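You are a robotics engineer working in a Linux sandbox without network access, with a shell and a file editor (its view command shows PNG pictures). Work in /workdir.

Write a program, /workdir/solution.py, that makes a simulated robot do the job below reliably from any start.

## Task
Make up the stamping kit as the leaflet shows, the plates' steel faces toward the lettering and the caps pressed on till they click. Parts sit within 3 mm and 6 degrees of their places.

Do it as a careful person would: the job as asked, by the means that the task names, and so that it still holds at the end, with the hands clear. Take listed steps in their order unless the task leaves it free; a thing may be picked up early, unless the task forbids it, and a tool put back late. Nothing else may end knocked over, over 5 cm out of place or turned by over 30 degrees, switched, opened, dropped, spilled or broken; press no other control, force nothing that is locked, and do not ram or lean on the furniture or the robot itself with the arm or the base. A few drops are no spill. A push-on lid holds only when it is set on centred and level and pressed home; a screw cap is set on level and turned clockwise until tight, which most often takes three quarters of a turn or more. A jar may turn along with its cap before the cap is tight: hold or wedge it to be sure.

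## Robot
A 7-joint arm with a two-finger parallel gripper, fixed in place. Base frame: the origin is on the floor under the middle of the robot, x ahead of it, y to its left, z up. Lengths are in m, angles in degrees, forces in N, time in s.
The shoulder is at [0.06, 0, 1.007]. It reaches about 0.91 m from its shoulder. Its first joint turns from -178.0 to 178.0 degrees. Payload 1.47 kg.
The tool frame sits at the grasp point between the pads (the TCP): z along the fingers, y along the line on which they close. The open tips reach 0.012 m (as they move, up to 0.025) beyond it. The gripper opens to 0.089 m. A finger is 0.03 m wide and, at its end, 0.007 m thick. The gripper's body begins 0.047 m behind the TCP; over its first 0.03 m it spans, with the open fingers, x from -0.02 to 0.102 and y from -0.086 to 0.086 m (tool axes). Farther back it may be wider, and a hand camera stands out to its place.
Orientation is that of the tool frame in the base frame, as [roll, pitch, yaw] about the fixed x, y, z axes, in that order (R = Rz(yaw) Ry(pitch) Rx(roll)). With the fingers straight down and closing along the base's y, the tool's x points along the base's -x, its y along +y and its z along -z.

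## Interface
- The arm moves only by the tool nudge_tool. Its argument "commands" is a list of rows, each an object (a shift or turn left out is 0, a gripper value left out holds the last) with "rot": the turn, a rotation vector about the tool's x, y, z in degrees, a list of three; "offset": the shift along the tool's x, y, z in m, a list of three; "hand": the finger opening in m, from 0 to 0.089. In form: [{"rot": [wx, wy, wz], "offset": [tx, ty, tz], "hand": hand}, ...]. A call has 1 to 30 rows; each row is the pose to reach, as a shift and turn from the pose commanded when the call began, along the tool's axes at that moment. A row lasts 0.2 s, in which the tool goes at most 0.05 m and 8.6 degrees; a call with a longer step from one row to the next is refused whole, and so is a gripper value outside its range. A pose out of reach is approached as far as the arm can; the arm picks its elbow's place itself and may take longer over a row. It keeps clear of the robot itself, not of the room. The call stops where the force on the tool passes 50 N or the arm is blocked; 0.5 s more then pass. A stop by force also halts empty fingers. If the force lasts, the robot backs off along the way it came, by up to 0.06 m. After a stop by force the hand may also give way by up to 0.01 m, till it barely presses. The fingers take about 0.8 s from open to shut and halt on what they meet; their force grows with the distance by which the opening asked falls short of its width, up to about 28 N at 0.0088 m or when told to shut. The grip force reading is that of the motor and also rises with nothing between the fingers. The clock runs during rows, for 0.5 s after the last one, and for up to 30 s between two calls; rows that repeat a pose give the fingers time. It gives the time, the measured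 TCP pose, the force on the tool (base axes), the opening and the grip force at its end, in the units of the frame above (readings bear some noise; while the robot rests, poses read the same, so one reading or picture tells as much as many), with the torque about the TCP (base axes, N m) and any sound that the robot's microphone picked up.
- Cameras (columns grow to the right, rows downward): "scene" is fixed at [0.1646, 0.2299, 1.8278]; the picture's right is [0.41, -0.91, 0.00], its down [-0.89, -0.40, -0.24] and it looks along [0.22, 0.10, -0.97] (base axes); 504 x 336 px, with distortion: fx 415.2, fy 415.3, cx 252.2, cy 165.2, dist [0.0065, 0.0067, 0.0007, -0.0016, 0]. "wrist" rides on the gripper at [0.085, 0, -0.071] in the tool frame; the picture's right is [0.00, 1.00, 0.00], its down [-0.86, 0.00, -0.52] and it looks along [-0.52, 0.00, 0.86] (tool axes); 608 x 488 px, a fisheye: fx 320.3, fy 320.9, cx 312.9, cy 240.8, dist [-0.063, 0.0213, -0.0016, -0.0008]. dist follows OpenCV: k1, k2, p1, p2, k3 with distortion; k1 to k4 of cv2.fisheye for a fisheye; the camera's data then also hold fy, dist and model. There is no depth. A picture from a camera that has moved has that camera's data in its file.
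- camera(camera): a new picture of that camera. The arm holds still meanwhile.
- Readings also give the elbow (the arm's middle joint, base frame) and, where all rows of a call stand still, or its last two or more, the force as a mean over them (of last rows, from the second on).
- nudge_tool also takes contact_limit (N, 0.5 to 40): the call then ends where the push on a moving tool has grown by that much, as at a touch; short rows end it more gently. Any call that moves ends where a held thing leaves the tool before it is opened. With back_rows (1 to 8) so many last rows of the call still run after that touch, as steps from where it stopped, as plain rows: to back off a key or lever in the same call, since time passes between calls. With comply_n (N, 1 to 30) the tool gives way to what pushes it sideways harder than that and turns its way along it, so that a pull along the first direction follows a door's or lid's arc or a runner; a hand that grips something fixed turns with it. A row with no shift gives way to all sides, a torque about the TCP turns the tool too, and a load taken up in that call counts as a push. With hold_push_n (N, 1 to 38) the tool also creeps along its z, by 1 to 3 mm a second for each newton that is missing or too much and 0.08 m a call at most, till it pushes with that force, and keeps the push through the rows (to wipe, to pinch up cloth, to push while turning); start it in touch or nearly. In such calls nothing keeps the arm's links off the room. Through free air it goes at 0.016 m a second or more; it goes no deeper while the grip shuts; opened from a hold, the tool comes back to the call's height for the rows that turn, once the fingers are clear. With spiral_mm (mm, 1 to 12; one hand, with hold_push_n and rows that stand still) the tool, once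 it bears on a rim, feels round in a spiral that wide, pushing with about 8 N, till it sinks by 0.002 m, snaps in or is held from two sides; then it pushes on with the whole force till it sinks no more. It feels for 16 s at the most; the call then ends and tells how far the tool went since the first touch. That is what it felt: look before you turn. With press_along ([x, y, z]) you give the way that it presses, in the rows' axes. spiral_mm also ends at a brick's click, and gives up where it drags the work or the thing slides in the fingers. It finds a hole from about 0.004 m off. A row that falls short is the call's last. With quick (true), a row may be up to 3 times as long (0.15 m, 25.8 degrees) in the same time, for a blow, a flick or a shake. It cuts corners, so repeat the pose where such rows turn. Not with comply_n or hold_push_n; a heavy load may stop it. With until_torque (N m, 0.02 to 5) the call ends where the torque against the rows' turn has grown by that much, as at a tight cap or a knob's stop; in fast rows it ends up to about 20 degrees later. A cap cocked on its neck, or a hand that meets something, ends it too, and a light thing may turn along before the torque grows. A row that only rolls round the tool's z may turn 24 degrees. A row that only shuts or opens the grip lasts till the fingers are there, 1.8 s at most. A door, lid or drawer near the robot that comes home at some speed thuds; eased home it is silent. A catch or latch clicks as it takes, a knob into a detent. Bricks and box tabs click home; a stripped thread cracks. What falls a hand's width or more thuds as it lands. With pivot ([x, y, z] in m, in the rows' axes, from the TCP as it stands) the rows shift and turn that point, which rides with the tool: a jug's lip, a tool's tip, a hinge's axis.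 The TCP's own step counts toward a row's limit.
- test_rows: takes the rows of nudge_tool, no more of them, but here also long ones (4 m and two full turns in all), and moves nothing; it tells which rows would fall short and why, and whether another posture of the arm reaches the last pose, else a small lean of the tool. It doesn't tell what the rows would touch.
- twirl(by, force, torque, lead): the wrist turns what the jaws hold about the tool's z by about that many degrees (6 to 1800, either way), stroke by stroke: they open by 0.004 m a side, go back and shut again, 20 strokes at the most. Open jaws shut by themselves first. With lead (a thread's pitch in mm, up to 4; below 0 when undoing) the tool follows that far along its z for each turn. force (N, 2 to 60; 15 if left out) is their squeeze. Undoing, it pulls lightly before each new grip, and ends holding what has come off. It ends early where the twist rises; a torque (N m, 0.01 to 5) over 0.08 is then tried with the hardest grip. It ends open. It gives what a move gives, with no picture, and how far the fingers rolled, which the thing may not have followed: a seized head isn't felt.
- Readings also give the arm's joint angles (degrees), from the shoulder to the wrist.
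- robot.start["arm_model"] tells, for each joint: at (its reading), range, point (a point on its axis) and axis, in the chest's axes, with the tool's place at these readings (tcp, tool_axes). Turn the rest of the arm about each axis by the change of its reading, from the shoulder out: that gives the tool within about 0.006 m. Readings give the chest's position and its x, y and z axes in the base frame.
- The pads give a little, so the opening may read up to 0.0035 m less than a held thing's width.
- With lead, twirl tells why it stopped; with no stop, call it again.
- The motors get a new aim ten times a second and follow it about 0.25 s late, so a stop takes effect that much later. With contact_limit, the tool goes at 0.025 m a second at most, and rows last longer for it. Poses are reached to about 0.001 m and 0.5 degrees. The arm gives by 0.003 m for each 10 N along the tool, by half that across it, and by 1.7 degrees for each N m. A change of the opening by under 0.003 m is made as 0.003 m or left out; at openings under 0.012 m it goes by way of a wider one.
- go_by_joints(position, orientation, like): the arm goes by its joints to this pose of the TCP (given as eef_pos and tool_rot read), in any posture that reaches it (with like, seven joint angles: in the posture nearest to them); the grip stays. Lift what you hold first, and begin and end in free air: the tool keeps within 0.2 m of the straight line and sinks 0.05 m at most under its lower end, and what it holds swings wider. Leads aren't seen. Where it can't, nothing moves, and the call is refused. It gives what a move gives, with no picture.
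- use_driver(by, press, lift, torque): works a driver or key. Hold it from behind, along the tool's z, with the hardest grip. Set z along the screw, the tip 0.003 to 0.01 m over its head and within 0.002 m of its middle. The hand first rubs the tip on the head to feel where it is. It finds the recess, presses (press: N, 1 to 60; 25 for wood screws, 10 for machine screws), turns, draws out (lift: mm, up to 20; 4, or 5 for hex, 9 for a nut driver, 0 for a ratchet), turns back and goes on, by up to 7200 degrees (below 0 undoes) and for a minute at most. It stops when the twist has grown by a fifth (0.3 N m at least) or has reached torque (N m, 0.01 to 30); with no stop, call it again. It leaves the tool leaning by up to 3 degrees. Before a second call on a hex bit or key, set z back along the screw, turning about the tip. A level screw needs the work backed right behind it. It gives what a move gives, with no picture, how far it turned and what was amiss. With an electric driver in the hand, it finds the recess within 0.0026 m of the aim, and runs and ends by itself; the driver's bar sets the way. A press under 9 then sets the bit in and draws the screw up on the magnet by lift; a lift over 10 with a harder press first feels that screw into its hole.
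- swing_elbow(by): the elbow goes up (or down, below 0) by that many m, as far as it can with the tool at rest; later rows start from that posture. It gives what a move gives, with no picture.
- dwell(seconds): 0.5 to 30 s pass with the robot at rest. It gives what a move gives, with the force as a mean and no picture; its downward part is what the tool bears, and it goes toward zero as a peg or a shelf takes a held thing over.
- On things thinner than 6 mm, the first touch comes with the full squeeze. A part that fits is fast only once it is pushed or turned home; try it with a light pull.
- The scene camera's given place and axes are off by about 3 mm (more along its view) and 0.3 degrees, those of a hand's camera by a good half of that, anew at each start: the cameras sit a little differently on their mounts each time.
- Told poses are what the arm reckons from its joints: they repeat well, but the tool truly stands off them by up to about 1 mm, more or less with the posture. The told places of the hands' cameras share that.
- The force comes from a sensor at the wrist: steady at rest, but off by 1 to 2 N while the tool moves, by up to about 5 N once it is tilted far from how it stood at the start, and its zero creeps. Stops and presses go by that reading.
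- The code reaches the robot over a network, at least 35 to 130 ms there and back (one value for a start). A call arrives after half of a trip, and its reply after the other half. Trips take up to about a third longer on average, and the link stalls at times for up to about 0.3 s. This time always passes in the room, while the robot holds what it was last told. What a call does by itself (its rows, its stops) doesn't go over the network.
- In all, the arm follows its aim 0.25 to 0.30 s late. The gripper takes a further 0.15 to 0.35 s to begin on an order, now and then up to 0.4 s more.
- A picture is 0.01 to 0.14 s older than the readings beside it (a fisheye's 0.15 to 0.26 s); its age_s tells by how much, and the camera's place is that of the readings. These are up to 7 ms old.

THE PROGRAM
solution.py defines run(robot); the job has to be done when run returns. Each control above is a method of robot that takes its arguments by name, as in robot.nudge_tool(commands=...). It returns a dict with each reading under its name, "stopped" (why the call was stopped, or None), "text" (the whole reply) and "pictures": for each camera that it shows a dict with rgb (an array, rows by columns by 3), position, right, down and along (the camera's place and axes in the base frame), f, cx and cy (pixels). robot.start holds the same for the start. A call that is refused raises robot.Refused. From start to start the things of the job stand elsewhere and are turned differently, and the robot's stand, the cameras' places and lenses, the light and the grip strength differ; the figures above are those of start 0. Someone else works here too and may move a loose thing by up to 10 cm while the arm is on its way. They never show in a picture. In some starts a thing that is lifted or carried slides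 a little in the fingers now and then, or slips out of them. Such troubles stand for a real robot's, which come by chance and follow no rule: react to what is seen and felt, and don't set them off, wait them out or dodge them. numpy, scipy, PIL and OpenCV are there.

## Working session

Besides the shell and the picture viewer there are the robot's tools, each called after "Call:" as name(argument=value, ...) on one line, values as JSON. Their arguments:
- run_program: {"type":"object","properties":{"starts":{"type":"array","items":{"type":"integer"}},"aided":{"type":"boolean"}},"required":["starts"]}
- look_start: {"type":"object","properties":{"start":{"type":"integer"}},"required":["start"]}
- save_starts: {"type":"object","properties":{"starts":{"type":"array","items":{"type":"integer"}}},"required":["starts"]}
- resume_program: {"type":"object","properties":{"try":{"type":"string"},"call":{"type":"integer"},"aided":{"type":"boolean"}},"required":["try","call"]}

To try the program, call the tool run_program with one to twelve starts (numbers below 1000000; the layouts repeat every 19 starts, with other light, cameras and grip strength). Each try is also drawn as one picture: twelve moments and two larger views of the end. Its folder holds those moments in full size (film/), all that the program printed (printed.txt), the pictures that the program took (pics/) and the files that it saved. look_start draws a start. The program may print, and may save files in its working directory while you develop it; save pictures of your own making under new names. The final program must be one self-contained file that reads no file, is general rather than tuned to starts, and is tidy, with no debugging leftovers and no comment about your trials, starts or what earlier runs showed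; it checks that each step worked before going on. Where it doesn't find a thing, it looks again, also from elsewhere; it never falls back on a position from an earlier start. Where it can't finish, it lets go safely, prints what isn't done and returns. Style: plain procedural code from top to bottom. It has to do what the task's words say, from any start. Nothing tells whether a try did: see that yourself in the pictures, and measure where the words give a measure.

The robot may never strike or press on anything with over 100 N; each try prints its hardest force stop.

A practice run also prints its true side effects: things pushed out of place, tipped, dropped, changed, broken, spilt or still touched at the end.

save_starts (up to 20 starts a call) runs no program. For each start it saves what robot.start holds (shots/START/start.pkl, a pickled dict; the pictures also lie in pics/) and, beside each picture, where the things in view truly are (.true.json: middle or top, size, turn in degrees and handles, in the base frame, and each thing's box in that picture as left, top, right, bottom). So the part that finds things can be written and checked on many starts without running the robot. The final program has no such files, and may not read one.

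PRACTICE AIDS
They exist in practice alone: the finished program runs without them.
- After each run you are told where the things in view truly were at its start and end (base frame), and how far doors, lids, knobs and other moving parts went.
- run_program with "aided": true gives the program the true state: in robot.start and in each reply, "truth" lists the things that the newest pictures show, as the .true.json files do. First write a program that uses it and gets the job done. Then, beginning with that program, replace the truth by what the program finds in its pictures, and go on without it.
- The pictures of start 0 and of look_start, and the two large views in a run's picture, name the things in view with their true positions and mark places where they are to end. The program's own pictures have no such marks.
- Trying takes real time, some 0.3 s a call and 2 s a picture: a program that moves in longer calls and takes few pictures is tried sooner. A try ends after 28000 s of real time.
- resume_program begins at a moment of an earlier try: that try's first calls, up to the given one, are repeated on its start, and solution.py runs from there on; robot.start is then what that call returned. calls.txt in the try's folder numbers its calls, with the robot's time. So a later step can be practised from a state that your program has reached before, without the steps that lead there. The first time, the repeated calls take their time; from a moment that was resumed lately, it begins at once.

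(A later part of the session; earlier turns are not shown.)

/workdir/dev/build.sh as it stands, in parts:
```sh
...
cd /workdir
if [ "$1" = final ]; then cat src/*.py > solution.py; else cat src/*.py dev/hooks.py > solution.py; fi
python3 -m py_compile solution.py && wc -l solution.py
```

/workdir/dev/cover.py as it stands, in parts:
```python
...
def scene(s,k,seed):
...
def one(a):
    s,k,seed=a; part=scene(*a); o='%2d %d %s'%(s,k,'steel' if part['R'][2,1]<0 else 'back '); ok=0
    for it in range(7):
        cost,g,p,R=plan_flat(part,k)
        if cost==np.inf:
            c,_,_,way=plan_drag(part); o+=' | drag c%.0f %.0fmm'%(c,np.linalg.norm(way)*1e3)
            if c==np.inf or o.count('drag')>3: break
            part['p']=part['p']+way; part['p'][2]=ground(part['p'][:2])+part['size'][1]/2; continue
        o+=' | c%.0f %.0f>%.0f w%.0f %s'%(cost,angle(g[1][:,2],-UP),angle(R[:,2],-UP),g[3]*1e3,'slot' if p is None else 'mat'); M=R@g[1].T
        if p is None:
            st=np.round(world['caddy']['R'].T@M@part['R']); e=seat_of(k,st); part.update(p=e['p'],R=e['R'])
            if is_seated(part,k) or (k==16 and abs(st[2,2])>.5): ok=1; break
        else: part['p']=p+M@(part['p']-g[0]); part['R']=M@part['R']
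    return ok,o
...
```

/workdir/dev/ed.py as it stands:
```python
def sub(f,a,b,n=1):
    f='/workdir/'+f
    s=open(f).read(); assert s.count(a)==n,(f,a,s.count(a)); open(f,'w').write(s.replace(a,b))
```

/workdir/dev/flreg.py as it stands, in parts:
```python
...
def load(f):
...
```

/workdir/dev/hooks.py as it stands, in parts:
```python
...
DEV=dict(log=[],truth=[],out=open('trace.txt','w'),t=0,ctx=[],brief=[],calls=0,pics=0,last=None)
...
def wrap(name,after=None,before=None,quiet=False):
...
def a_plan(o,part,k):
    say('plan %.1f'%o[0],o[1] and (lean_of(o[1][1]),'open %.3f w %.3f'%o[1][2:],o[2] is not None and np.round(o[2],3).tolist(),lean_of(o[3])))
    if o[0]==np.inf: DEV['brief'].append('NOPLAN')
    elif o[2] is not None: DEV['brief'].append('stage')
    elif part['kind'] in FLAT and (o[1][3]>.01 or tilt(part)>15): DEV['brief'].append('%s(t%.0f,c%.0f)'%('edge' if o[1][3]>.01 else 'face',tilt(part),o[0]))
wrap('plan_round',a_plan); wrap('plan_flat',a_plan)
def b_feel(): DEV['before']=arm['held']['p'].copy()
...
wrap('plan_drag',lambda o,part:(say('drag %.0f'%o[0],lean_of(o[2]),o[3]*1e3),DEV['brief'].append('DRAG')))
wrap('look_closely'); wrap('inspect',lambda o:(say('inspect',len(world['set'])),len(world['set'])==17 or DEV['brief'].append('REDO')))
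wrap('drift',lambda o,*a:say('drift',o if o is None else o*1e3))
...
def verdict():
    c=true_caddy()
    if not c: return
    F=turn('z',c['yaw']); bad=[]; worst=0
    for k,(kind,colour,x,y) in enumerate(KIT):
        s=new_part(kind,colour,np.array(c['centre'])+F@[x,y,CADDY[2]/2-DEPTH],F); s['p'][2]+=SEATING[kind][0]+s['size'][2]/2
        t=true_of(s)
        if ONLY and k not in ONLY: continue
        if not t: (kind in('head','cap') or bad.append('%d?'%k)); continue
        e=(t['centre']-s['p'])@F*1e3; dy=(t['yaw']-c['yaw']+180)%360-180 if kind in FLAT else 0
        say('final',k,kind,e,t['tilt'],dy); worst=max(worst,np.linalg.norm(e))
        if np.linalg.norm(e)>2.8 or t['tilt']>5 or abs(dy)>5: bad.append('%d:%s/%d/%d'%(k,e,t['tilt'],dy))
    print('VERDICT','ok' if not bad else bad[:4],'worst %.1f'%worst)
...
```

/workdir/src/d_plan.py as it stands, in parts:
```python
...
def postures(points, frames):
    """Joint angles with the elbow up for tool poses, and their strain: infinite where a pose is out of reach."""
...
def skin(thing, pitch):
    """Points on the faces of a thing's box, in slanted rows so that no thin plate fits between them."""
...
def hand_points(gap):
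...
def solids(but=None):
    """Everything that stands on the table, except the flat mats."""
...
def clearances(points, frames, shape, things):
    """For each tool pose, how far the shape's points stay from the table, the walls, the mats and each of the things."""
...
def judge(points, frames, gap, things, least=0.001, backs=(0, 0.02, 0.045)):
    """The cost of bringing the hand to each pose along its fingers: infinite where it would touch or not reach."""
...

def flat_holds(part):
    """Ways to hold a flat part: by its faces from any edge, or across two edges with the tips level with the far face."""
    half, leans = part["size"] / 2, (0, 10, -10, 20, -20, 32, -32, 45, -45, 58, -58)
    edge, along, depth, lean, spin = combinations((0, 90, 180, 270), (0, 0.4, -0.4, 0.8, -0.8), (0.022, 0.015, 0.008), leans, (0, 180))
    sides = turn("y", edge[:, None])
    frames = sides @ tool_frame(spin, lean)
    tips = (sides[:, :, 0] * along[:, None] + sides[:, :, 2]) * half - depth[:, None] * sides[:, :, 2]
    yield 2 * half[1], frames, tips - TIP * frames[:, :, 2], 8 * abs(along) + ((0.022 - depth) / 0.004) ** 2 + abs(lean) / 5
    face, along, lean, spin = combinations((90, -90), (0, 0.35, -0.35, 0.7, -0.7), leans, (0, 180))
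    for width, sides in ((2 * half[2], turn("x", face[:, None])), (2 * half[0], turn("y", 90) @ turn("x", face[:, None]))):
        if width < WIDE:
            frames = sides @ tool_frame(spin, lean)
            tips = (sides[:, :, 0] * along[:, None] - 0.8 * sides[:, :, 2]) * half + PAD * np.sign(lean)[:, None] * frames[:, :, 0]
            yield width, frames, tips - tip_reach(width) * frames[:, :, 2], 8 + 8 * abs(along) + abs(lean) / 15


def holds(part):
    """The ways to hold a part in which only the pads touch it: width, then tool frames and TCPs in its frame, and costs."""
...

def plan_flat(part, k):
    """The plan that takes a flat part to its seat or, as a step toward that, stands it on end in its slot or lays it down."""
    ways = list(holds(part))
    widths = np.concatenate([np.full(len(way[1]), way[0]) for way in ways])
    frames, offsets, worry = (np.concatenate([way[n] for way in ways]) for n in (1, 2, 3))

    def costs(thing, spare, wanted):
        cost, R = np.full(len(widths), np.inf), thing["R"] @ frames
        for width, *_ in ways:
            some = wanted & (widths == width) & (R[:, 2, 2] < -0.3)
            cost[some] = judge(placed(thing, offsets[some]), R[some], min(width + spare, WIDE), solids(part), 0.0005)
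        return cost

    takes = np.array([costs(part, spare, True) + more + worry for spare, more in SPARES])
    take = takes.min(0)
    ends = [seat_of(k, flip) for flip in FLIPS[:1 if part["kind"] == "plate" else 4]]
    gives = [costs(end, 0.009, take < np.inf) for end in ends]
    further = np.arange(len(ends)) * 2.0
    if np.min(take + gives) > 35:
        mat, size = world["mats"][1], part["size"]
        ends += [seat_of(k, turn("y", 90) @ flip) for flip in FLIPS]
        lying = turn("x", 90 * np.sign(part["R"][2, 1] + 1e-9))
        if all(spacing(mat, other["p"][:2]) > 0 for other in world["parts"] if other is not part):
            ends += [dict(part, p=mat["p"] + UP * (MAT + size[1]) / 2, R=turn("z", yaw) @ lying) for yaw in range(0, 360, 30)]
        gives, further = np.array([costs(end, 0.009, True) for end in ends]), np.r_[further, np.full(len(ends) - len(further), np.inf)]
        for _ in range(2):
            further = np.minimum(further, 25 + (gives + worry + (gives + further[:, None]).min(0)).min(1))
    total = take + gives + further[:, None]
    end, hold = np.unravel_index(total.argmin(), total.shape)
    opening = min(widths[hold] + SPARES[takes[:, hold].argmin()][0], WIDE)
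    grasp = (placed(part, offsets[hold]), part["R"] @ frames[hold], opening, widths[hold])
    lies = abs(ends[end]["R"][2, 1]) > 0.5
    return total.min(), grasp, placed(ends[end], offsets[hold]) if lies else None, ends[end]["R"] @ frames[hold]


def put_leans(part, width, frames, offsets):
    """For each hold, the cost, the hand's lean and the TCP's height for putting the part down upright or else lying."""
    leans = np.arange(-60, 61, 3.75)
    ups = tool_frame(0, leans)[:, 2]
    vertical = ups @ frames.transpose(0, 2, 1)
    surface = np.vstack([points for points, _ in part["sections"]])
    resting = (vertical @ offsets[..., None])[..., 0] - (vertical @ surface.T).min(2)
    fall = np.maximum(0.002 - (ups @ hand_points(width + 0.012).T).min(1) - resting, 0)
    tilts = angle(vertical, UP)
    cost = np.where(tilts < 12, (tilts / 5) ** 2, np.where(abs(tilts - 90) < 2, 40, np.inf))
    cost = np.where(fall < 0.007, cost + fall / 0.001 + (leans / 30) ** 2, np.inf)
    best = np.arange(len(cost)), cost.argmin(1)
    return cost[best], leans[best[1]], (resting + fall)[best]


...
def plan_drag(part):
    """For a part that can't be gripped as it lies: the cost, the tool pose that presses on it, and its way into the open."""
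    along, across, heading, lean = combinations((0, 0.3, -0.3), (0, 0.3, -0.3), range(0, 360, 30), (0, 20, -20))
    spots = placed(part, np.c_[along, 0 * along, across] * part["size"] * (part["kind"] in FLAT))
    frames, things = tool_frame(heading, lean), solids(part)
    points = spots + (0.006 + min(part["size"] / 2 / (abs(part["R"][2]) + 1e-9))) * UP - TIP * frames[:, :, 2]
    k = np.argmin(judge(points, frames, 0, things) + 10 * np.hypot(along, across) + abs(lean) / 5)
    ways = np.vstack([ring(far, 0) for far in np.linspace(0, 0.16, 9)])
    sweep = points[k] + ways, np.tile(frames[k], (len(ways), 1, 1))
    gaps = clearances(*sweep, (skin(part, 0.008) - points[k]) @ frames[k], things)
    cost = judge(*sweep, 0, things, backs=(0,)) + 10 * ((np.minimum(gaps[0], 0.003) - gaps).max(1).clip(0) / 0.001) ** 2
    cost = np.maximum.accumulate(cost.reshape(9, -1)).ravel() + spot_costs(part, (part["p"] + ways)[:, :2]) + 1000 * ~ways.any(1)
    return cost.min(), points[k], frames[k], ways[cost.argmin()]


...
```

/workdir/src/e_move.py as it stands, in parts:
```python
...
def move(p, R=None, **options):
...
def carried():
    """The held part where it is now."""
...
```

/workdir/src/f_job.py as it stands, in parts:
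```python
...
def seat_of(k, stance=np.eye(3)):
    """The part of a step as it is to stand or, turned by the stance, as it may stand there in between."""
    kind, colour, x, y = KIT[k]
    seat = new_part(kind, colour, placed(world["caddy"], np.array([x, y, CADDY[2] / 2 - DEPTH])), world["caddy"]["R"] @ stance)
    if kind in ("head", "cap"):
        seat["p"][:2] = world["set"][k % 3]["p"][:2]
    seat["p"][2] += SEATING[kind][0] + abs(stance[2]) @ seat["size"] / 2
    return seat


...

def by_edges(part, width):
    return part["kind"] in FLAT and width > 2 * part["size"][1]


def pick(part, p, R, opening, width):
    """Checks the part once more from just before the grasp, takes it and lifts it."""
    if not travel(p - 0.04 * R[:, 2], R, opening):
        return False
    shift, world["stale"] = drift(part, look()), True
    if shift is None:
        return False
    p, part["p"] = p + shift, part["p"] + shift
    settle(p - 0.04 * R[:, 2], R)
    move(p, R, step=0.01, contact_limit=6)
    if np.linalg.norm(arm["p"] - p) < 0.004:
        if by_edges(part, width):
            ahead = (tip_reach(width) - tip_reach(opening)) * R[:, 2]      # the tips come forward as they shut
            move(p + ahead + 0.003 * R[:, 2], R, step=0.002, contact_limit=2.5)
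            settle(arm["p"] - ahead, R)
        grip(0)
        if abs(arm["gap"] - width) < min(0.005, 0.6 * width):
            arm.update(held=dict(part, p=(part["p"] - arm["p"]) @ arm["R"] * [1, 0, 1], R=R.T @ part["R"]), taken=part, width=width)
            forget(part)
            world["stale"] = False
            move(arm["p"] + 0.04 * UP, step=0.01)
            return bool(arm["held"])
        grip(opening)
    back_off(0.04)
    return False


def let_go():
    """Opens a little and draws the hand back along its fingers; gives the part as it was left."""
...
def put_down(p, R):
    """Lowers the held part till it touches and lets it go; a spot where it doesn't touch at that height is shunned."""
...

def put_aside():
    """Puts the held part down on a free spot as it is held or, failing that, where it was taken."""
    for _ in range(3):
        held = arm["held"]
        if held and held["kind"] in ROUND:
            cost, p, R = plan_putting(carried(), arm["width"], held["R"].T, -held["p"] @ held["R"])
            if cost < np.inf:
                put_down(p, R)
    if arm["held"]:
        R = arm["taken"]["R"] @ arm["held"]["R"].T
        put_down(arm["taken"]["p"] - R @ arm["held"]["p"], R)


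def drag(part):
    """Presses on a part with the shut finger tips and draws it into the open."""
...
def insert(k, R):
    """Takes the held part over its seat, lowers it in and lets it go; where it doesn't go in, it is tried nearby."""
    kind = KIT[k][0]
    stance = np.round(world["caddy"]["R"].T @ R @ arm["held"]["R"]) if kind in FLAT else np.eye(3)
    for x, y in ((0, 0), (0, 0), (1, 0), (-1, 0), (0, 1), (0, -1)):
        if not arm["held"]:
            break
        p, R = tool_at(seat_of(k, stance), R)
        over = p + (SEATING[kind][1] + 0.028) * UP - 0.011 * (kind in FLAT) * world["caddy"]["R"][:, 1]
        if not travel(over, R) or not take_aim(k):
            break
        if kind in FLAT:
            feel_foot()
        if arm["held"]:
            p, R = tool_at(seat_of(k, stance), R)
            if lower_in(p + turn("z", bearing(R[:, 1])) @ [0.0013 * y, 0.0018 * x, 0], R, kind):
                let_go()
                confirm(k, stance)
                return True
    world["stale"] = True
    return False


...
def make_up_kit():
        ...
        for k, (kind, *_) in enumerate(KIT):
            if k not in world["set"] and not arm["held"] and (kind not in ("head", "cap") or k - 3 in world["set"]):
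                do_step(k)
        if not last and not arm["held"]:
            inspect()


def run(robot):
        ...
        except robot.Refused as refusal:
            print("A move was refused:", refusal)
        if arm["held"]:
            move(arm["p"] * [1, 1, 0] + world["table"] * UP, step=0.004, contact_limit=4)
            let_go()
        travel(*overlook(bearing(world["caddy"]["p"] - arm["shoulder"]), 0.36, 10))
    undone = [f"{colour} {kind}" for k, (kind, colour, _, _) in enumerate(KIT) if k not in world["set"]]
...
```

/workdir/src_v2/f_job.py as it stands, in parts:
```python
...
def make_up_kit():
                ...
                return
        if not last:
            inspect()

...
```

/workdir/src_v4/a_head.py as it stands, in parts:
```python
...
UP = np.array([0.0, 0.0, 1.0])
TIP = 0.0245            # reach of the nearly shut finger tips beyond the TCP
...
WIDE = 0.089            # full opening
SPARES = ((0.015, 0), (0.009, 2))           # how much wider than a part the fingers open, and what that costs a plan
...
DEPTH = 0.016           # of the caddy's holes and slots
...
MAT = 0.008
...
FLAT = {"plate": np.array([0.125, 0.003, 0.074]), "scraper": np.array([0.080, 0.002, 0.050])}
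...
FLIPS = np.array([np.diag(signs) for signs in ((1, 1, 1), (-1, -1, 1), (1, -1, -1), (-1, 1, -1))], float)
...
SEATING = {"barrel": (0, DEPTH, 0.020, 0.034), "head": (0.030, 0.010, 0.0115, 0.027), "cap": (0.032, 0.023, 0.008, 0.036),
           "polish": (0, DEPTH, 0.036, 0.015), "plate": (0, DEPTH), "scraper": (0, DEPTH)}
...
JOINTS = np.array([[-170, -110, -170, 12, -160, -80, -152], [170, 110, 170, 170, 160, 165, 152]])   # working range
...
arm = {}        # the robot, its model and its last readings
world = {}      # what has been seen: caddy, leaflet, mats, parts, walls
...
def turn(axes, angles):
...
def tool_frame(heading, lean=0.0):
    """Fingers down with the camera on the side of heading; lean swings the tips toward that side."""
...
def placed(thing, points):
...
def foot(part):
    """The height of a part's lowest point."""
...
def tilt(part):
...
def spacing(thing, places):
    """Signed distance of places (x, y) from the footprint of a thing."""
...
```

```bash
cd /workdir && cat > dev/why3.py <<'E'
exec(open('/workdir/dev/cover.py').read().split("if __name__")[0])
for a in sys.argv[1:]:
    s,k=map(int,a.split(',')[:2]); part=scene(s,k,s*100+k); c=world['caddy']; print(a)
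    things=solids(part); names=['table','wall','mat','mat']+['caddy' if t is world['caddy'] else 'leaflet' if t is world['leaflet'] else t.get('colour','')+t.get('kind','') or 'rack' for t in things]
    for nm,tip in (('end',seat_of(k)['p']+UP*(.125-.037-.015)),('seat',seat_of(k)['p']+UP*.022)):
      for spin in (0,180):
        leans=np.array([-80,-70,-58,-45,-32,-20,-10,10,20,32,45,58,70,80]); R=c['R']@tool_frame(spin,leans*(1 if spin==0 else -1)); P=tip-TIP*R[:,:,2]-np.sign(leans)[:,None]*c['R'][:,0]*(.022 if nm=='end' else .045)
        J,st=postures(P,R); G=clearances(P,R,hand_points(.012),things)
        print('  ',nm,spin,' '.join('%d:%s%s'%(l,'ok' if x<np.inf else 'j%d=%.0f'%(np.minimum(j-JOINTS[0],JOINTS[1]-j).argmin()+1,j[np.minimum(j-JOINTS[0],JOINTS[1]-j).argmin()]),'' if g.min()>.0005 else '!') for l,x,j,g in zip(leans,st,J,G)))
print(pickle.load(open('/workdir/shots/0/start.pkl','rb'))['arm_model']['range'])
E
python3 dev/why3.py 9,14 11,14 7,15 17,14
```

```text
9,14
   end 0 -80:j6=151! -70:ok! -58:ok -45:ok -32:ok -20:ok -10:ok 10:ok 20:ok 32:j4=173 45:j4=181 58:j4=183 70:j6=-102 80:j6=-125
   end 180 -80:j7=-177! -70:j7=-177! -58:j7=-178 -45:j7=-178 -32:j7=-178 -20:j7=-178 -10:j7=-177 10:j7=-175 20:j7=-173 32:j7=-165 45:j7=167 58:j7=-178 70:j7=-174 80:j6=-126
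   seat 0 -80:j6=147! -70:j4=33! -58:ok! -45:ok! -32:ok -20:ok -10:ok 10:ok 20:ok 32:j4=175 45:j4=183 58:j6=-91 70:j6=-104 80:j4=242
   seat 180 -80:j7=-178! -70:j7=-178! -58:j7=-178! -45:j7=-178 -32:j7=-178 -20:j7=-178 -10:j7=-177 10:j7=-174 20:j7=-170 32:j4=175 45:j7=-179 58:j7=-174 70:j7=-178! 80:j4=242!
11,14
   end 0 -80:ok! -70:ok! -58:ok -45:ok -32:ok -20:ok -10:ok 10:ok 20:j4=173 32:j4=184 45:j4=194 58:j4=213 70:j4=223 80:j4=224
   end 180 -80:j7=178! -70:j7=178! -58:j7=179 -45:j7=179 -32:j7=178 -20:j7=178 -10:j7=178 10:j7=176 20:j7=174 32:j7=171 45:j4=194 58:j4=213 70:j4=223 80:j4=224
   seat 0 -80:ok! -70:ok! -58:ok! -45:ok! -32:ok -20:ok -10:ok 10:j4=172 20:j4=181 32:j4=190 45:j4=199 58:j4=221 70:j4=223 80:j4=214
   seat 180 -80:j7=178! -70:j7=179! -58:j7=179! -45:j7=179 -32:j7=179 -20:j7=178 -10:j7=178 10:j7=175 20:j7=173 32:j4=190 45:j4=199 58:j4=221 70:j4=223! 80:j4=214!
7,15
   end 0 -80:ok! -70:ok -58:ok -45:ok -32:ok -20:ok -10:ok 10:ok 20:ok 32:ok 45:ok 58:ok 70:ok 80:ok
   end 180 -80:ok -70:ok -58:ok -45:ok -32:ok -20:ok -10:ok 10:ok 20:ok 32:ok 45:ok 58:ok 70:ok! 80:ok!
   seat 0 -80:ok! -70:ok! -58:ok! -45:ok -32:ok -20:ok -10:ok 10:ok 20:ok 32:ok 45:ok 58:ok 70:j7=153 80:j7=155!
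   seat 180 -80:ok! -70:ok! -58:ok -45:ok -32:ok -20:ok -10:ok 10:ok 20:ok 32:ok 45:ok 58:ok! 70:ok! 80:ok!
17,14
   end 0 -80:ok! -70:ok! -58:ok -45:ok -32:ok -20:ok -10:ok 10:ok 20:ok 32:ok 45:ok 58:ok 70:j4=37 80:j4=38
   end 180 -80:ok -70:ok -58:ok -45:ok -32:ok -20:ok -10:ok 10:ok 20:ok 32:ok 45:ok 58:ok 70:j4=37! 80:j4=38!
   seat 0 -80:ok! -70:ok! -58:ok! -45:ok! -32:ok -20:ok -10:ok 10:ok 20:ok 32:ok 45:ok 58:j4=27! 70:j7=125! 80:j7=126!
   seat 180 -80:ok! -70:ok! -58:ok -45:ok -32:ok -20:ok -10:ok 10:ok 20:ok 32:ok 45:ok! 58:j4=27! 70:j4=39! 80:j4=40!
[[-175.0, 175.0], [-116.0, 118.0], [-175.0, 175.0], [-3.0, 181.0], [-175.0, 175.0], [-95.0, 178.0], [-175.0, 175.0]]
```

```bash
cd /workdir && python3 - <<'E'
exec(open('/workdir/dev/ed.py').read())
f='src/d_plan.py'
sub(f,'''    gaps = clearances(*sweep, (skin(part, 0.008) - points[k]) @ frames[k], things)
    cost = judge(*sweep, 0, things, backs=(0,)) + 10 * ((np.minimum(gaps[0], 0.003) - gaps).max(1).clip(0) / 0.001) ** 2
''','''    gaps = clearances(*sweep, (skin(part, 0.008) - points[k]) @ frames[k], things).min(1)
    cost = judge(*sweep, 0, things, backs=(0,)) + 30 * ((min(gaps[0], 0) - gaps).clip(0) / 0.001) ** 2
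''')
s=open('/workdir/'+f).read()
a=s.index('def plan_flat'); b=s.index('def put_leans')
new='''def plan_flat(part, k):
    """The plan that takes a flat part to its seat or a step toward it.

    Such steps are: laid on the free mat, stood on end in its slot, or let go there aslant so that it tips into the slot."""
    ways = list(holds(part))
    widths = np.concatenate([np.full(len(way[1]), way[0]) for way in ways])
    frames, offsets, worry = (np.concatenate([way[n] for way in ways]) for n in (1, 2, 3))

    def costs(thing, spare, wanted):
        cost, R = np.full(len(widths), np.inf), thing["R"] @ frames
        for width, *_ in ways:
            some = wanted & (widths == width) & (R[:, 2, 2] < -0.3)
            cost[some] = judge(placed(thing, offsets[some]), R[some], min(width + spare, WIDE), solids(part), 0.0005)
        return cost

    takes = np.array([costs(part, spare, True) + more + worry for spare, more in SPARES])
    take = takes.min(0)
    ends = [seat_of(k, flip) for flip in FLIPS[:1 if part["kind"] == "plate" else 4]]
    gives = [costs(end, 0.009, take < np.inf) for end in ends]
    further = np.arange(len(ends)) * 2.0
    if np.min(take + gives) > 35:
        mat, size, slants = world["mats"][1], part["size"], np.array([25, -25, 40, -40])
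        gives = [costs(end, 0.009, True) for end in ends]
        ends += [seat_of(k, turn("y", slant)) for slant in slants]
        gives += [costs(end, 0.009, ~by_edges(part, widths)) for end in ends[len(gives):]]
        further = np.r_[further, 35 + abs(slants) / 2]
        ends += [seat_of(k, turn("y", 90) @ flip) for flip in FLIPS]
        lying = turn("x", 90 * np.sign(part["R"][2, 1] + 1e-9))
        if all(spacing(mat, other["p"][:2]) > 0 for other in world["parts"] if other is not part):
            ends += [dict(part, p=mat["p"] + UP * (MAT + size[1]) / 2, R=turn("z", yaw) @ lying) for yaw in range(0, 360, 30)]
        gives = np.array(gives + [costs(end, 0.009, True) for end in ends[len(gives):]])
        stable = np.arange(len(ends)) >= len(further)
        further = np.r_[further, np.full(stable.sum(), np.inf)]
        for _ in range(2):
            further[stable] = 25 + (gives[stable] + worry + (gives + further[:, None]).min(0)).min(1)
    total = take + gives + further[:, None]
    end, hold = np.unravel_index(total.argmin(), total.shape)
    opening = min(widths[hold] + SPARES[takes[:, hold].argmin()][0], WIDE)
    grasp = (placed(part, offsets[hold]), part["R"] @ frames[hold], opening, widths[hold])
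    lies = abs(ends[end]["R"][2, 1]) > 0.5
    return total.min(), grasp, placed(ends[end], offsets[hold]) if lies else None, ends[end]["R"] @ frames[hold]


'''
s=s[:a]+new+s[b:]; open('/workdir/'+f,'w').write(s)
sub(f,'''def flat_holds(part):''','''def by_edges(part, width):
    return (part["kind"] in FLAT) & (width > 2 * part["size"][1])


def flat_holds(part):''')
f='src/f_job.py'
sub(f,'''def by_edges(part, width):
    return part["kind"] in FLAT and width > 2 * part["size"][1]


''','''def straighten():
    """Sets a plate that leans in a slot upright before it is lifted, so that it doesn't wedge there."""
    part = carried()
    normal, pivot = part["R"][:, 1], np.r_[part["p"][:2], foot(part) + DEPTH / 2]
    if part["kind"] in FLAT and 0.03 < abs(normal[2]) < 0.2:
        R = Rotation.from_rotvec(normal[2] * np.cross(UP, normal)).as_matrix()
        pivot -= normal * ((pivot - part["p"]) @ normal)
        move(pivot + R @ (arm["p"] - pivot), R @ arm["R"], step=0.002)


''')
sub(f,'''            move(arm["p"] + 0.04 * UP, step=0.01)
            return bool''','''            straighten()
            move(arm["p"] + 0.04 * UP, step=0.01)
            return bool''')
sub(f,'''    seat["p"][2] += SEATING[kind][0] + abs(stance[2]) @ seat["size"] / 2
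''','''    seat["p"][2] += SEATING[kind][0] + abs(stance[2]) @ seat["size"] / 2
    seat["p"] -= 0.035 * stance[0, 0] * stance[2, 0] * world["caddy"]["R"][:, 0]     # aslant, its low corner goes to the slot's end
''')
sub(f,'''    stance = np.round(world["caddy"]["R"].T @ R @ arm["held"]["R"]) if kind in FLAT else np.eye(3)
''','''    stance = world["caddy"]["R"].T @ R @ arm["held"]["R"] if kind in FLAT else np.eye(3)
''')
sub('dev/cover.py',"st=np.round(world['caddy']['R'].T@M@part['R']); e=seat_of(k,st); part.update(p=e['p'],R=e['R'])","st=world['caddy']['R'].T@M@part['R']; e=seat_of(k,st); part.update(p=e['p'],R=e['R'])\n            if .7<st[2,2]<.95: o+=' slant%.0f'%tilt(part); ok=1; break")
E
time python3 dev/cover.py '(13,14,15,16)' '(0,)'; python3 - <<'E'
import pickle
j,r=pickle.load(open('/tmp/cover.pkl','rb'))
for ok,o in r:
    if 'slant' in o: print(o)
E
```

```text
 7 15 back  | drag c401 80mm | drag c130 80mm | drag c123 20mm | drag c124 20mm
17 14 steel | drag c277 20mm | drag c124 40mm | drag c125 20mm | drag c124 20mm
70 72 with drag 8 with mat 26
 0 13 back  | c99 32>58 w74 slot | c58 10>40 w3 slot slant40
 5 15 steel | c111 32>58 w74 slot | c64 45>20 w3 slot slant25
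 9 14 back  | c105 32>58 w74 slot | c58 10>40 w3 slot slant40
 9 15 steel | c99 32>58 w74 slot | c56 10>55 w3 slot slant25
10 14 steel | c110 45>45 w74 slot | c69 32>18 w3 slot slant40
11 13 steel | c139 10>10 w74 mat | c98 45>45 w74 slot | c58 10>40 w3 slot slant40
11 14 steel | c117 20>70 w74 slot | c58 10>40 w3 slot slant40
11 15 back  | c112 32>58 w74 slot | c63 58>7 w3 slot slant25
real	5m14.885s
user	10m20.020s
sys	0m2.744s
```

```bash
cd /workdir && python3 - <<'E'
exec(open('/workdir/dev/ed.py').read())
f='src/f_job.py'
sub(f,'''def put_aside():
    """Puts the held part down on a free spot as it is held or, failing that, where it was taken."""''','''def put_here():
    """Lowers the held part onto whatever is under it and lets it go."""
    move(arm["p"] * [1, 1, 0] + world["table"] * UP, step=0.004, contact_limit=4)
    if arm["held"]:
        world["parts"].append(let_go())
    world["stale"] = True


def put_aside():
    """Puts the held part down on a free spot as it is held or, failing that, where it was taken."""''')
sub(f,'''        put_down(arm["taken"]["p"] - R @ arm["held"]["p"], R)
''','''        put_down(arm["taken"]["p"] - R @ arm["held"]["p"], R)
    if arm["held"]:
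        put_here()
''')
sub(f,'''            put_aside()
        if arm["held"]:
            return False
''','''            put_aside()
''')
sub(f,'''if k not in world["set"] and not arm["held"] and (kind''','''if k not in world["set"] and (kind''')
sub(f,'''if not last and not arm["held"]:''','''if not last:''')
sub(f,'''            print("A move was refused:", refusal)
        if arm["held"]:
            move(arm["p"] * [1, 1, 0] + world["table"] * UP, step=0.004, contact_limit=4)
            let_go()
''','''            print("A move was refused:", refusal)
            if arm["held"]:
                put_here()
''')
sub('dev/hooks.py',"wrap('look_closely');","wrap('put_here',lambda o:DEV['brief'].append('HERE'))\nwrap('look_closely');")
sub('dev/hooks.py',"""'edge' if o[1][3]>.01 else 'face',tilt(part),o[0]))""","""'edge' if o[1][3]>.01 else 'face',tilt(part),o[0]))
    if o[0]<np.inf and part['kind'] in FLAT and .7<(o[3]@o[1][1].T@part['R'])[2,2]<.95: DEV['brief'].append('SLANT')""")
sub('dev/hooks.py',"""np.linalg.norm(e)>2.8 or t['tilt']>5 or abs(dy)>5""","""np.linalg.norm(e)>2.8 or (min(t['tilt'],180-t['tilt']) if k==16 else t['tilt'])>5 or (min(abs(dy),180-abs(dy)) if k==16 else abs(dy))>5""")
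E
dev/build.sh && cat dev/exp_drop2.py >> solution.py
```

```text
1749 solution.py
```

Call:
run_program(starts=[142,144,133,138,143,147], aided=true)

```text
start 142: the program ran to its end; ended at 1612 s after 912 calls; force stops 0; side effects: none; picture: runs/025_start142/film.png
truly, at the start (base frame, m): stamping caddy middle [0.45, 0.264, 0.755], turned 34.0 degrees; teal stamper barrel middle [0.687, 0.15, 0.768], turned -45.0 degrees; silicone head middle [0.495, 0.052, 0.753], turned 35.0 degrees; purple stamper barrel middle [0.73, 0.107, 0.768], turned -45.0 degrees; silicone head middle [0.565, 0.053, 0.761], turned 132.0 degrees; pink stamper barrel middle [0.645, 0.192, 0.768], turned -45.0 degrees; silicone head middle [0.626, 0.028, 0.761], turned -126.0 degrees; white mini polish middle [0.225, 0.466, 0.777], turned 137.0 degrees; gold mini polish middle [0.135, 0.533, 0.777], turned -106.0 degrees; red mini polish middle [0.32, 0.418, 0.769], turned -62.0 degrees; green mini polish middle [0.163, 0.478, 0.777], turned -39.0 degrees; blue backed plate middle [0.255, 0.554, 0.785], turned -39.0 degrees; yellow backed plate middle [0.298, 0.606, 0.785], turned -39.0 degrees; red backed plate middle [0.277, 0.58, 0.785], turned -39.0 degrees; plain scraper middle [0.234, 0.527, 0.773], turned -39.0 degrees; stamper cap middle [0.573, 0.156, 0.762], turned 44.0 degrees
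truly, at the end (base frame, m): stamping caddy middle [0.45, 0.264, 0.755], turned 34.0 degrees; purple stamper barrel middle [0.488, 0.339, 0.774], turned -25.0 degrees; pink stamper barrel middle [0.528, 0.368, 0.774], turned -54.0 degrees; white mini polish middle [0.478, 0.232, 0.783], turned 128.0 degrees; gold mini polish middle [0.512, 0.255, 0.783], turned -155.0 degrees; red mini polish middle [0.545, 0.278, 0.783], turned -81.0 degrees; green mini polish middle [0.579, 0.302, 0.783], turned -77.0 degrees; blue backed plate middle [0.354, 0.27, 0.791], turned 34.0 degrees; yellow backed plate middle [0.372, 0.244, 0.791], turned 34.0 degrees; red backed plate middle [0.391, 0.218, 0.791], turned 34.0 degrees; plain scraper middle [0.403, 0.175, 0.779], turned 35.0 degrees; stamper cap middle [0.446, 0.312, 0.8], turned 65.0 degrees; stamper cap middle [0.488, 0.339, 0.8], turned -32.0 degrees; stamper cap middle [0.528, 0.368, 0.8], turned -170.0 degrees; parts board middle [0.643, 0.106, 0.744], turned -45.0 degrees
The kit is made up.
S17 |5 stage stage |7 nopick S17 |8 stage |14 HEARD(thud) DROP notravel noinsert S17 |15 DROP notravel noinsert S17 p |16 DROP nopick S17
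VERDICT ok worst 1.8
cpu 180 real 1930 sim 1612 calls 912 pics 170

start 144: the program ran to its end; ended at 1978 s after 1128 calls; force stops 0; side effects: none; picture: runs/025_start144/film.png
truly, at the start (base frame, m): stamping caddy middle [0.465, -0.096, 0.755], turned -7.0 degrees; teal stamper barrel middle [0.542, -0.43, 0.768], turned -90.0 degrees; silicone head middle [0.415, -0.345, 0.761], turned -136.0 degrees; purple stamper barrel middle [0.57, -0.519, 0.768], turned -74.0 degrees; silicone head middle [0.333, -0.438, 0.753], turned 3.0 degrees; pink stamper barrel middle [0.553, -0.381, 0.768], turned 5.0 degrees; silicone head middle [0.418, -0.49, 0.761], turned -90.0 degrees; white mini polish middle [0.394, 0.057, 0.777], turned -39.0 degrees; gold mini polish middle [0.417, 0.207, 0.777], turned 139.0 degrees; red mini polish middle [0.497, 0.007, 0.754], turned -122.0 degrees; green mini polish middle [0.396, 0.149, 0.777], turned -80.0 degrees; blue backed plate middle [0.515, 0.146, 0.785], turned -80.0 degrees; yellow backed plate middle [0.582, 0.158, 0.785], turned -80.0 degrees; red backed plate middle [0.549, 0.152, 0.785], turned -80.0 degrees; plain scraper middle [0.482, 0.14, 0.773], turned -80.0 degrees; stamper cap middle [0.496, -0.337, 0.762], turned 99.0 degrees
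truly, at the end (base frame, m): stamping caddy middle [0.465, -0.096, 0.755], turned -7.0 degrees; pink stamper barrel middle [0.593, -0.068, 0.774], turned 35.0 degrees; white mini polish middle [0.465, -0.137, 0.783], turned 49.0 degrees; gold mini polish middle [0.506, -0.143, 0.783], turned 99.0 degrees; red mini polish middle [0.546, -0.148, 0.783], turned -102.0 degrees; green mini polish middle [0.586, -0.152, 0.783], turned -111.0 degrees; blue backed plate middle [0.399, -0.028, 0.791], turned -7.0 degrees; yellow backed plate middle [0.395, -0.059, 0.791], turned -7.0 degrees; red backed plate middle [0.391, -0.09, 0.791], turned -7.0 degrees; plain scraper middle [0.371, -0.131, 0.779], turned 173.0 degrees; stamper cap middle [0.495, -0.057, 0.8], turned 129.0 degrees; stamper cap middle [0.543, -0.063, 0.8], turned -51.0 degrees; stamper cap middle [0.593, -0.068, 0.8], turned 114.0 degrees; parts board middle [0.484, 0.141, 0.751], turned -80.0 degrees; stamping kit leaflet middle [0.763, -0.122, 0.873], turned -95.0 degrees
The kit is made up.
S17 |1 p |5 stage stage |9 DROP noinsert S17 noexam S17 stage |11 stage stage |14 DROP notravel noinsert S17 p |15 DROP notravel noinsert swing S17 edge(t91,c101) noconfirm face(t90,c56) SLANT noconfirm noexam S17 |16 HEARD(thud) DROP notravel noinsert S17 edge(t90,c41) pp noconfirm swing
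VERDICT ok worst 1.5
cpu 232 real 2373 sim 1978 calls 1128 pics 217

start 133: the program ran to its end; ended at 2905 s after 1506 calls; force stops 2, the hardest at 50 N; side effects: none; picture: runs/025_start133/film.png
truly, at the start (base frame, m): stamping caddy middle [0.467, 0.304, 0.755], turned 50.0 degrees; teal stamper barrel middle [0.741, 0.191, 0.768], turned -139.0 degrees; silicone head middle [0.607, 0.159, 0.761], turned -131.0 degrees; purple stamper barrel middle [0.765, 0.143, 0.768], turned -45.0 degrees; silicone head middle [0.61, 0.029, 0.753], turned -41.0 degrees; pink stamper barrel middle [0.68, 0.228, 0.768], turned -45.0 degrees; silicone head middle [0.677, 0.055, 0.761], turned -45.0 degrees; white mini polish middle [0.432, 0.477, 0.754], turned -140.0 degrees; gold mini polish middle [0.201, 0.709, 0.754], turned 59.0 degrees; red mini polish middle [0.259, 0.486, 0.777], turned -20.0 degrees; green mini polish middle [0.199, 0.501, 0.777], turned -45.0 degrees; blue backed plate middle [0.298, 0.567, 0.785], turned -45.0 degrees; yellow backed plate middle [0.346, 0.615, 0.785], turned -45.0 degrees; red backed plate middle [0.322, 0.591, 0.785], turned -45.0 degrees; plain scraper middle [0.274, 0.543, 0.773], turned -45.0 degrees; stamper cap middle [0.575, 0.086, 0.759], turned 32.0 degrees
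truly, at the end (base frame, m): stamping caddy middle [0.467, 0.304, 0.755], turned 50.0 degrees; teal stamper barrel middle [0.45, 0.348, 0.774], turned -40.0 degrees; purple stamper barrel middle [0.482, 0.387, 0.774], turned -20.0 degrees; pink stamper barrel middle [0.515, 0.425, 0.774], turned -23.0 degrees; white mini polish middle [0.501, 0.279, 0.783], turned -57.0 degrees; gold mini polish middle [0.529, 0.311, 0.783], turned 25.0 degrees; red mini polish middle [0.555, 0.341, 0.783], turned 6.0 degrees; green mini polish middle [0.582, 0.374, 0.783], turned -66.0 degrees; blue backed plate middle [0.373, 0.286, 0.791], turned 50.0 degrees; yellow backed plate middle [0.397, 0.265, 0.791], turned 50.0 degrees; red backed plate middle [0.423, 0.244, 0.791], turned 50.0 degrees; plain scraper middle [0.445, 0.206, 0.779], turned 50.0 degrees; stamper cap middle [0.515, 0.425, 0.8], turned 73.0 degrees; stamper cap middle [0.482, 0.387, 0.8], turned -14.0 degrees; stamper cap middle [0.45, 0.348, 0.8], turned 52.0 degrees
The kit is made up.
S17 |4 DROP notravel noinsert S17 |5 stage |8 stage STOP(5: the for) |9 stage |10 stage stage |11 p |13 pp |14 DROP notravel noinsert S17 STOP(5: the hel) nopick S17 |16 DROP notravel noinsert swing S17 edge(t89,c43) STOP(1: the for) nopick S17 edge(t89,c50) STOP(5: the hel) STOP(1: the hel) notravel noinsert S17 edge(t91,c47) STOP(13: the he) notravel noinsert S17 noexam swing S17 NOPLAN NOPLAN DRAG FAILED REDO |16 stage edge(t89,c24) STOP(1: the hel) nopick S17 edge(t90,c25) STOP(1: the hel) nopick S17 edge(t90,c26) STOP(1: the hel) nopick S17 stage edge(t90,c24) STOP(1: the hel) nopick S17 edge(t89,c25) p noconfirm
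VERDICT ok worst 2.2
cpu 331 real 3007 sim 2905 calls 1506 pics 308

start 138: the program ran to its end; ended at 2612 s after 1370 calls; force stops 0; side effects: none; picture: runs/025_start138/film.png
truly, at the start (base frame, m): stamping caddy middle [0.462, 0.325, 0.755], turned -126.0 degrees; teal stamper barrel middle [0.758, 0.15, 0.768], turned -45.0 degrees; silicone head middle [0.584, 0.033, 0.753], turned -130.0 degrees; purple stamper barrel middle [0.862, 0.1, 0.764], turned -32.0 degrees; silicone head middle [0.668, 0.038, 0.761], turned -79.0 degrees; pink stamper barrel middle [0.715, 0.223, 0.768], turned -134.0 degrees; silicone head middle [0.713, 0.02, 0.761], turned -45.0 degrees; white mini polish middle [0.282, 0.422, 0.777], turned -43.0 degrees; gold mini polish middle [0.187, 0.483, 0.777], turned 163.0 degrees; red mini polish middle [0.321, 0.458, 0.777], turned 47.0 degrees; green mini polish middle [0.249, 0.454, 0.777], turned -43.0 degrees; blue backed plate middle [0.345, 0.523, 0.785], turned -43.0 degrees; yellow backed plate middle [0.392, 0.573, 0.785], turned -43.0 degrees; red backed plate middle [0.368, 0.548, 0.785], turned -43.0 degrees; plain scraper middle [0.322, 0.499, 0.773], turned -43.0 degrees; stamper cap middle [0.644, 0.155, 0.762], turned 48.0 degrees
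truly, at the end (base frame, m): stamping caddy middle [0.462, 0.325, 0.755], turned -126.0 degrees; teal stamper barrel middle [0.481, 0.281, 0.774], turned -44.0 degrees; purple stamper barrel middle [0.453, 0.24, 0.774], turned 72.0 degrees; white mini polish middle [0.426, 0.346, 0.783], turned -132.0 degrees; gold mini polish middle [0.402, 0.313, 0.783], turned 144.0 degrees; red mini polish middle [0.378, 0.28, 0.783], turned 58.0 degrees; green mini polish middle [0.355, 0.246, 0.783], turned -52.0 degrees; blue backed plate middle [0.554, 0.351, 0.791], turned -126.0 degrees; yellow backed plate middle [0.528, 0.369, 0.791], turned -126.0 degrees; red backed plate middle [0.502, 0.388, 0.791], turned -126.0 degrees; plain scraper middle [0.476, 0.424, 0.779], turned -126.0 degrees; stamper cap middle [0.453, 0.24, 0.8], turned 94.0 degrees; stamper cap middle [0.481, 0.281, 0.8], turned -159.0 degrees; stamper cap middle [0.424, 0.2, 0.8], turned -121.0 degrees; parts board middle [0.323, 0.5, 0.751], turned -43.0 degrees
The kit is made up.
S17 |1 stage DROP notravel S17 stage stage |3 DROP notravel noinsert S17 |4 stage HEARD(thud) DROP notravel S17 stage stage stage |5 stage |6 DROP notravel noinsert S17 |7 DROP nopick S17 |8 stage p |13 STOP(5: the hel) nopick S17 DROP nopick S17 |14 STOP(5: the hel) nopick S17 DROP nopick S17 |16 DROP nopick S17 pp p REDO |14
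VERDICT ok worst 2.0
cpu 342 real 2799 sim 2612 calls 1370 pics 275

start 143: the program ran to its end; ended at 1458 s after 841 calls; force stops 0; side effects: none; picture: runs/025_start143/film.png
truly, at the start (base frame, m): stamping caddy middle [0.464, 0.334, 0.755], turned -135.0 degrees; teal stamper barrel middle [0.757, 0.163, 0.768], turned 128.0 degrees; silicone head middle [0.612, 0.117, 0.761], turned 177.0 degrees; purple stamper barrel middle [0.836, 0.099, 0.768], turned 82.0 degrees; silicone head middle [0.647, 0.069, 0.761], turned 85.0 degrees; pink stamper barrel middle [0.716, 0.192, 0.768], turned -45.0 degrees; silicone head middle [0.713, 0.02, 0.761], turned -45.0 degrees; white mini polish middle [0.267, 0.433, 0.777], turned -45.0 degrees; gold mini polish middle [0.217, 0.527, 0.777], turned -53.0 degrees; red mini polish middle [0.331, 0.341, 0.766], turned 70.0 degrees; green mini polish middle [0.235, 0.465, 0.777], turned -45.0 degrees; blue backed plate middle [0.334, 0.532, 0.785], turned -45.0 degrees; yellow backed plate middle [0.382, 0.58, 0.785], turned -45.0 degrees; red backed plate middle [0.358, 0.556, 0.785], turned -45.0 degrees; plain scraper middle [0.31, 0.508, 0.773], turned -45.0 degrees; stamper cap middle [0.672, 0.148, 0.762], turned -45.0 degrees
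truly, at the end (base frame, m): stamping caddy middle [0.464, 0.334, 0.755], turned -135.0 degrees; teal stamper barrel middle [0.477, 0.287, 0.774], turned -158.0 degrees; white mini polish middle [0.433, 0.361, 0.783], turned -133.0 degrees; gold mini polish middle [0.403, 0.333, 0.783], turned -83.0 degrees; red mini polish middle [0.374, 0.303, 0.783], turned -91.0 degrees; green mini polish middle [0.345, 0.274, 0.783], turned -73.0 degrees; blue backed plate middle [0.56, 0.345, 0.791], turned -135.0 degrees; yellow backed plate middle [0.537, 0.368, 0.791], turned -135.0 degrees; red backed plate middle [0.514, 0.39, 0.791], turned -135.0 degrees; plain scraper middle [0.496, 0.431, 0.779], turned -135.0 degrees; stamper cap middle [0.406, 0.217, 0.8], turned -12.0 degrees; stamper cap middle [0.441, 0.252, 0.8], turned 27.0 degrees; stamper cap middle [0.477, 0.287, 0.8], turned 28.0 degrees; parts board middle [0.311, 0.509, 0.751], turned -45.0 degrees
The kit is made up.
S17 |1 stage |6 p |8 p |11 stage |14 DROP notravel noinsert S17 |16 DROP notravel noinsert S17 edge(t72,c28) noconfirm REDO |14
VERDICT ok worst 1.8
cpu 130 real 1724 sim 1458 calls 841 pics 148

start 147: the program ran to its end; ended at 2042 s after 1174 calls; force stops 0; side effects: none; picture: runs/025_start147/film.png
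truly, at the start (base frame, m): stamping caddy middle [0.39, 0.355, 0.755], turned -45.0 degrees; teal stamper barrel middle [0.657, 0.181, 0.768], turned -46.0 degrees; silicone head middle [0.484, 0.188, 0.753], turned 47.0 degrees; purple stamper barrel middle [0.698, 0.138, 0.768], turned -46.0 degrees; silicone head middle [0.567, 0.095, 0.761], turned -46.0 degrees; pink stamper barrel middle [0.618, 0.248, 0.768], turned 15.0 degrees; silicone head middle [0.621, 0.062, 0.761], turned 52.0 degrees; white mini polish middle [0.172, 0.48, 0.777], turned 42.0 degrees; gold mini polish middle [0.106, 0.573, 0.777], turned 9.0 degrees; red mini polish middle [0.233, 0.467, 0.777], turned 82.0 degrees; green mini polish middle [0.129, 0.501, 0.777], turned -45.0 degrees; blue backed plate middle [0.228, 0.567, 0.785], turned -45.0 degrees; yellow backed plate middle [0.276, 0.615, 0.785], turned -45.0 degrees; red backed plate middle [0.252, 0.591, 0.785], turned -45.0 degrees; plain scraper middle [0.204, 0.543, 0.773], turned -45.0 degrees; stamper cap middle [0.57, 0.181, 0.762], turned -46.0 degrees
truly, at the end (base frame, m): stamping caddy middle [0.39, 0.355, 0.755], turned -45.0 degrees; teal stamper barrel middle [0.436, 0.367, 0.774], turned 46.0 degrees; purple stamper barrel middle [0.471, 0.332, 0.774], turned -114.0 degrees; pink stamper barrel middle [0.507, 0.297, 0.774], turned -33.0 degrees; white mini polish middle [0.364, 0.321, 0.783], turned -64.0 degrees; gold mini polish middle [0.393, 0.293, 0.783], turned -119.0 degrees; red mini polish middle [0.422, 0.265, 0.783], turned -26.0 degrees; green mini polish middle [0.451, 0.236, 0.783], turned 171.0 degrees; blue backed plate middle [0.379, 0.451, 0.791], turned -45.0 degrees; yellow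 backed plate middle [0.355, 0.428, 0.791], turned -44.0 degrees; red backed plate middle [0.334, 0.404, 0.791], turned -44.0 degrees; plain scraper middle [0.294, 0.385, 0.779], turned -45.0 degrees; stamper cap middle [0.507, 0.297, 0.8], turned -115.0 degrees; stamper cap middle [0.471, 0.332, 0.8], turned -63.0 degrees; stamper cap middle [0.436, 0.367, 0.8], turned -64.0 degrees; parts board middle [0.205, 0.544, 0.751], turned -45.0 degrees
Not done: orange scraper
S17 |5 stage |7 p |8 p |12 HEARD(thud) DROP notravel noinsert S17 |13 STOP(5: the hel) nopick S17 DROP nopick S17 |15 HEARD(thud) DROP notravel noinsert S17 |16 DROP noinsert S17 noexam S17 noexam S17 noexam S17 noexam FAILED REDO |14 S17 p |16 noexam S17 noexam S17 noexam swing S17 noexam FAILED
VERDICT ok worst 1.8
cpu 205 real 2294 sim 2042 calls 1174 pics 255
```

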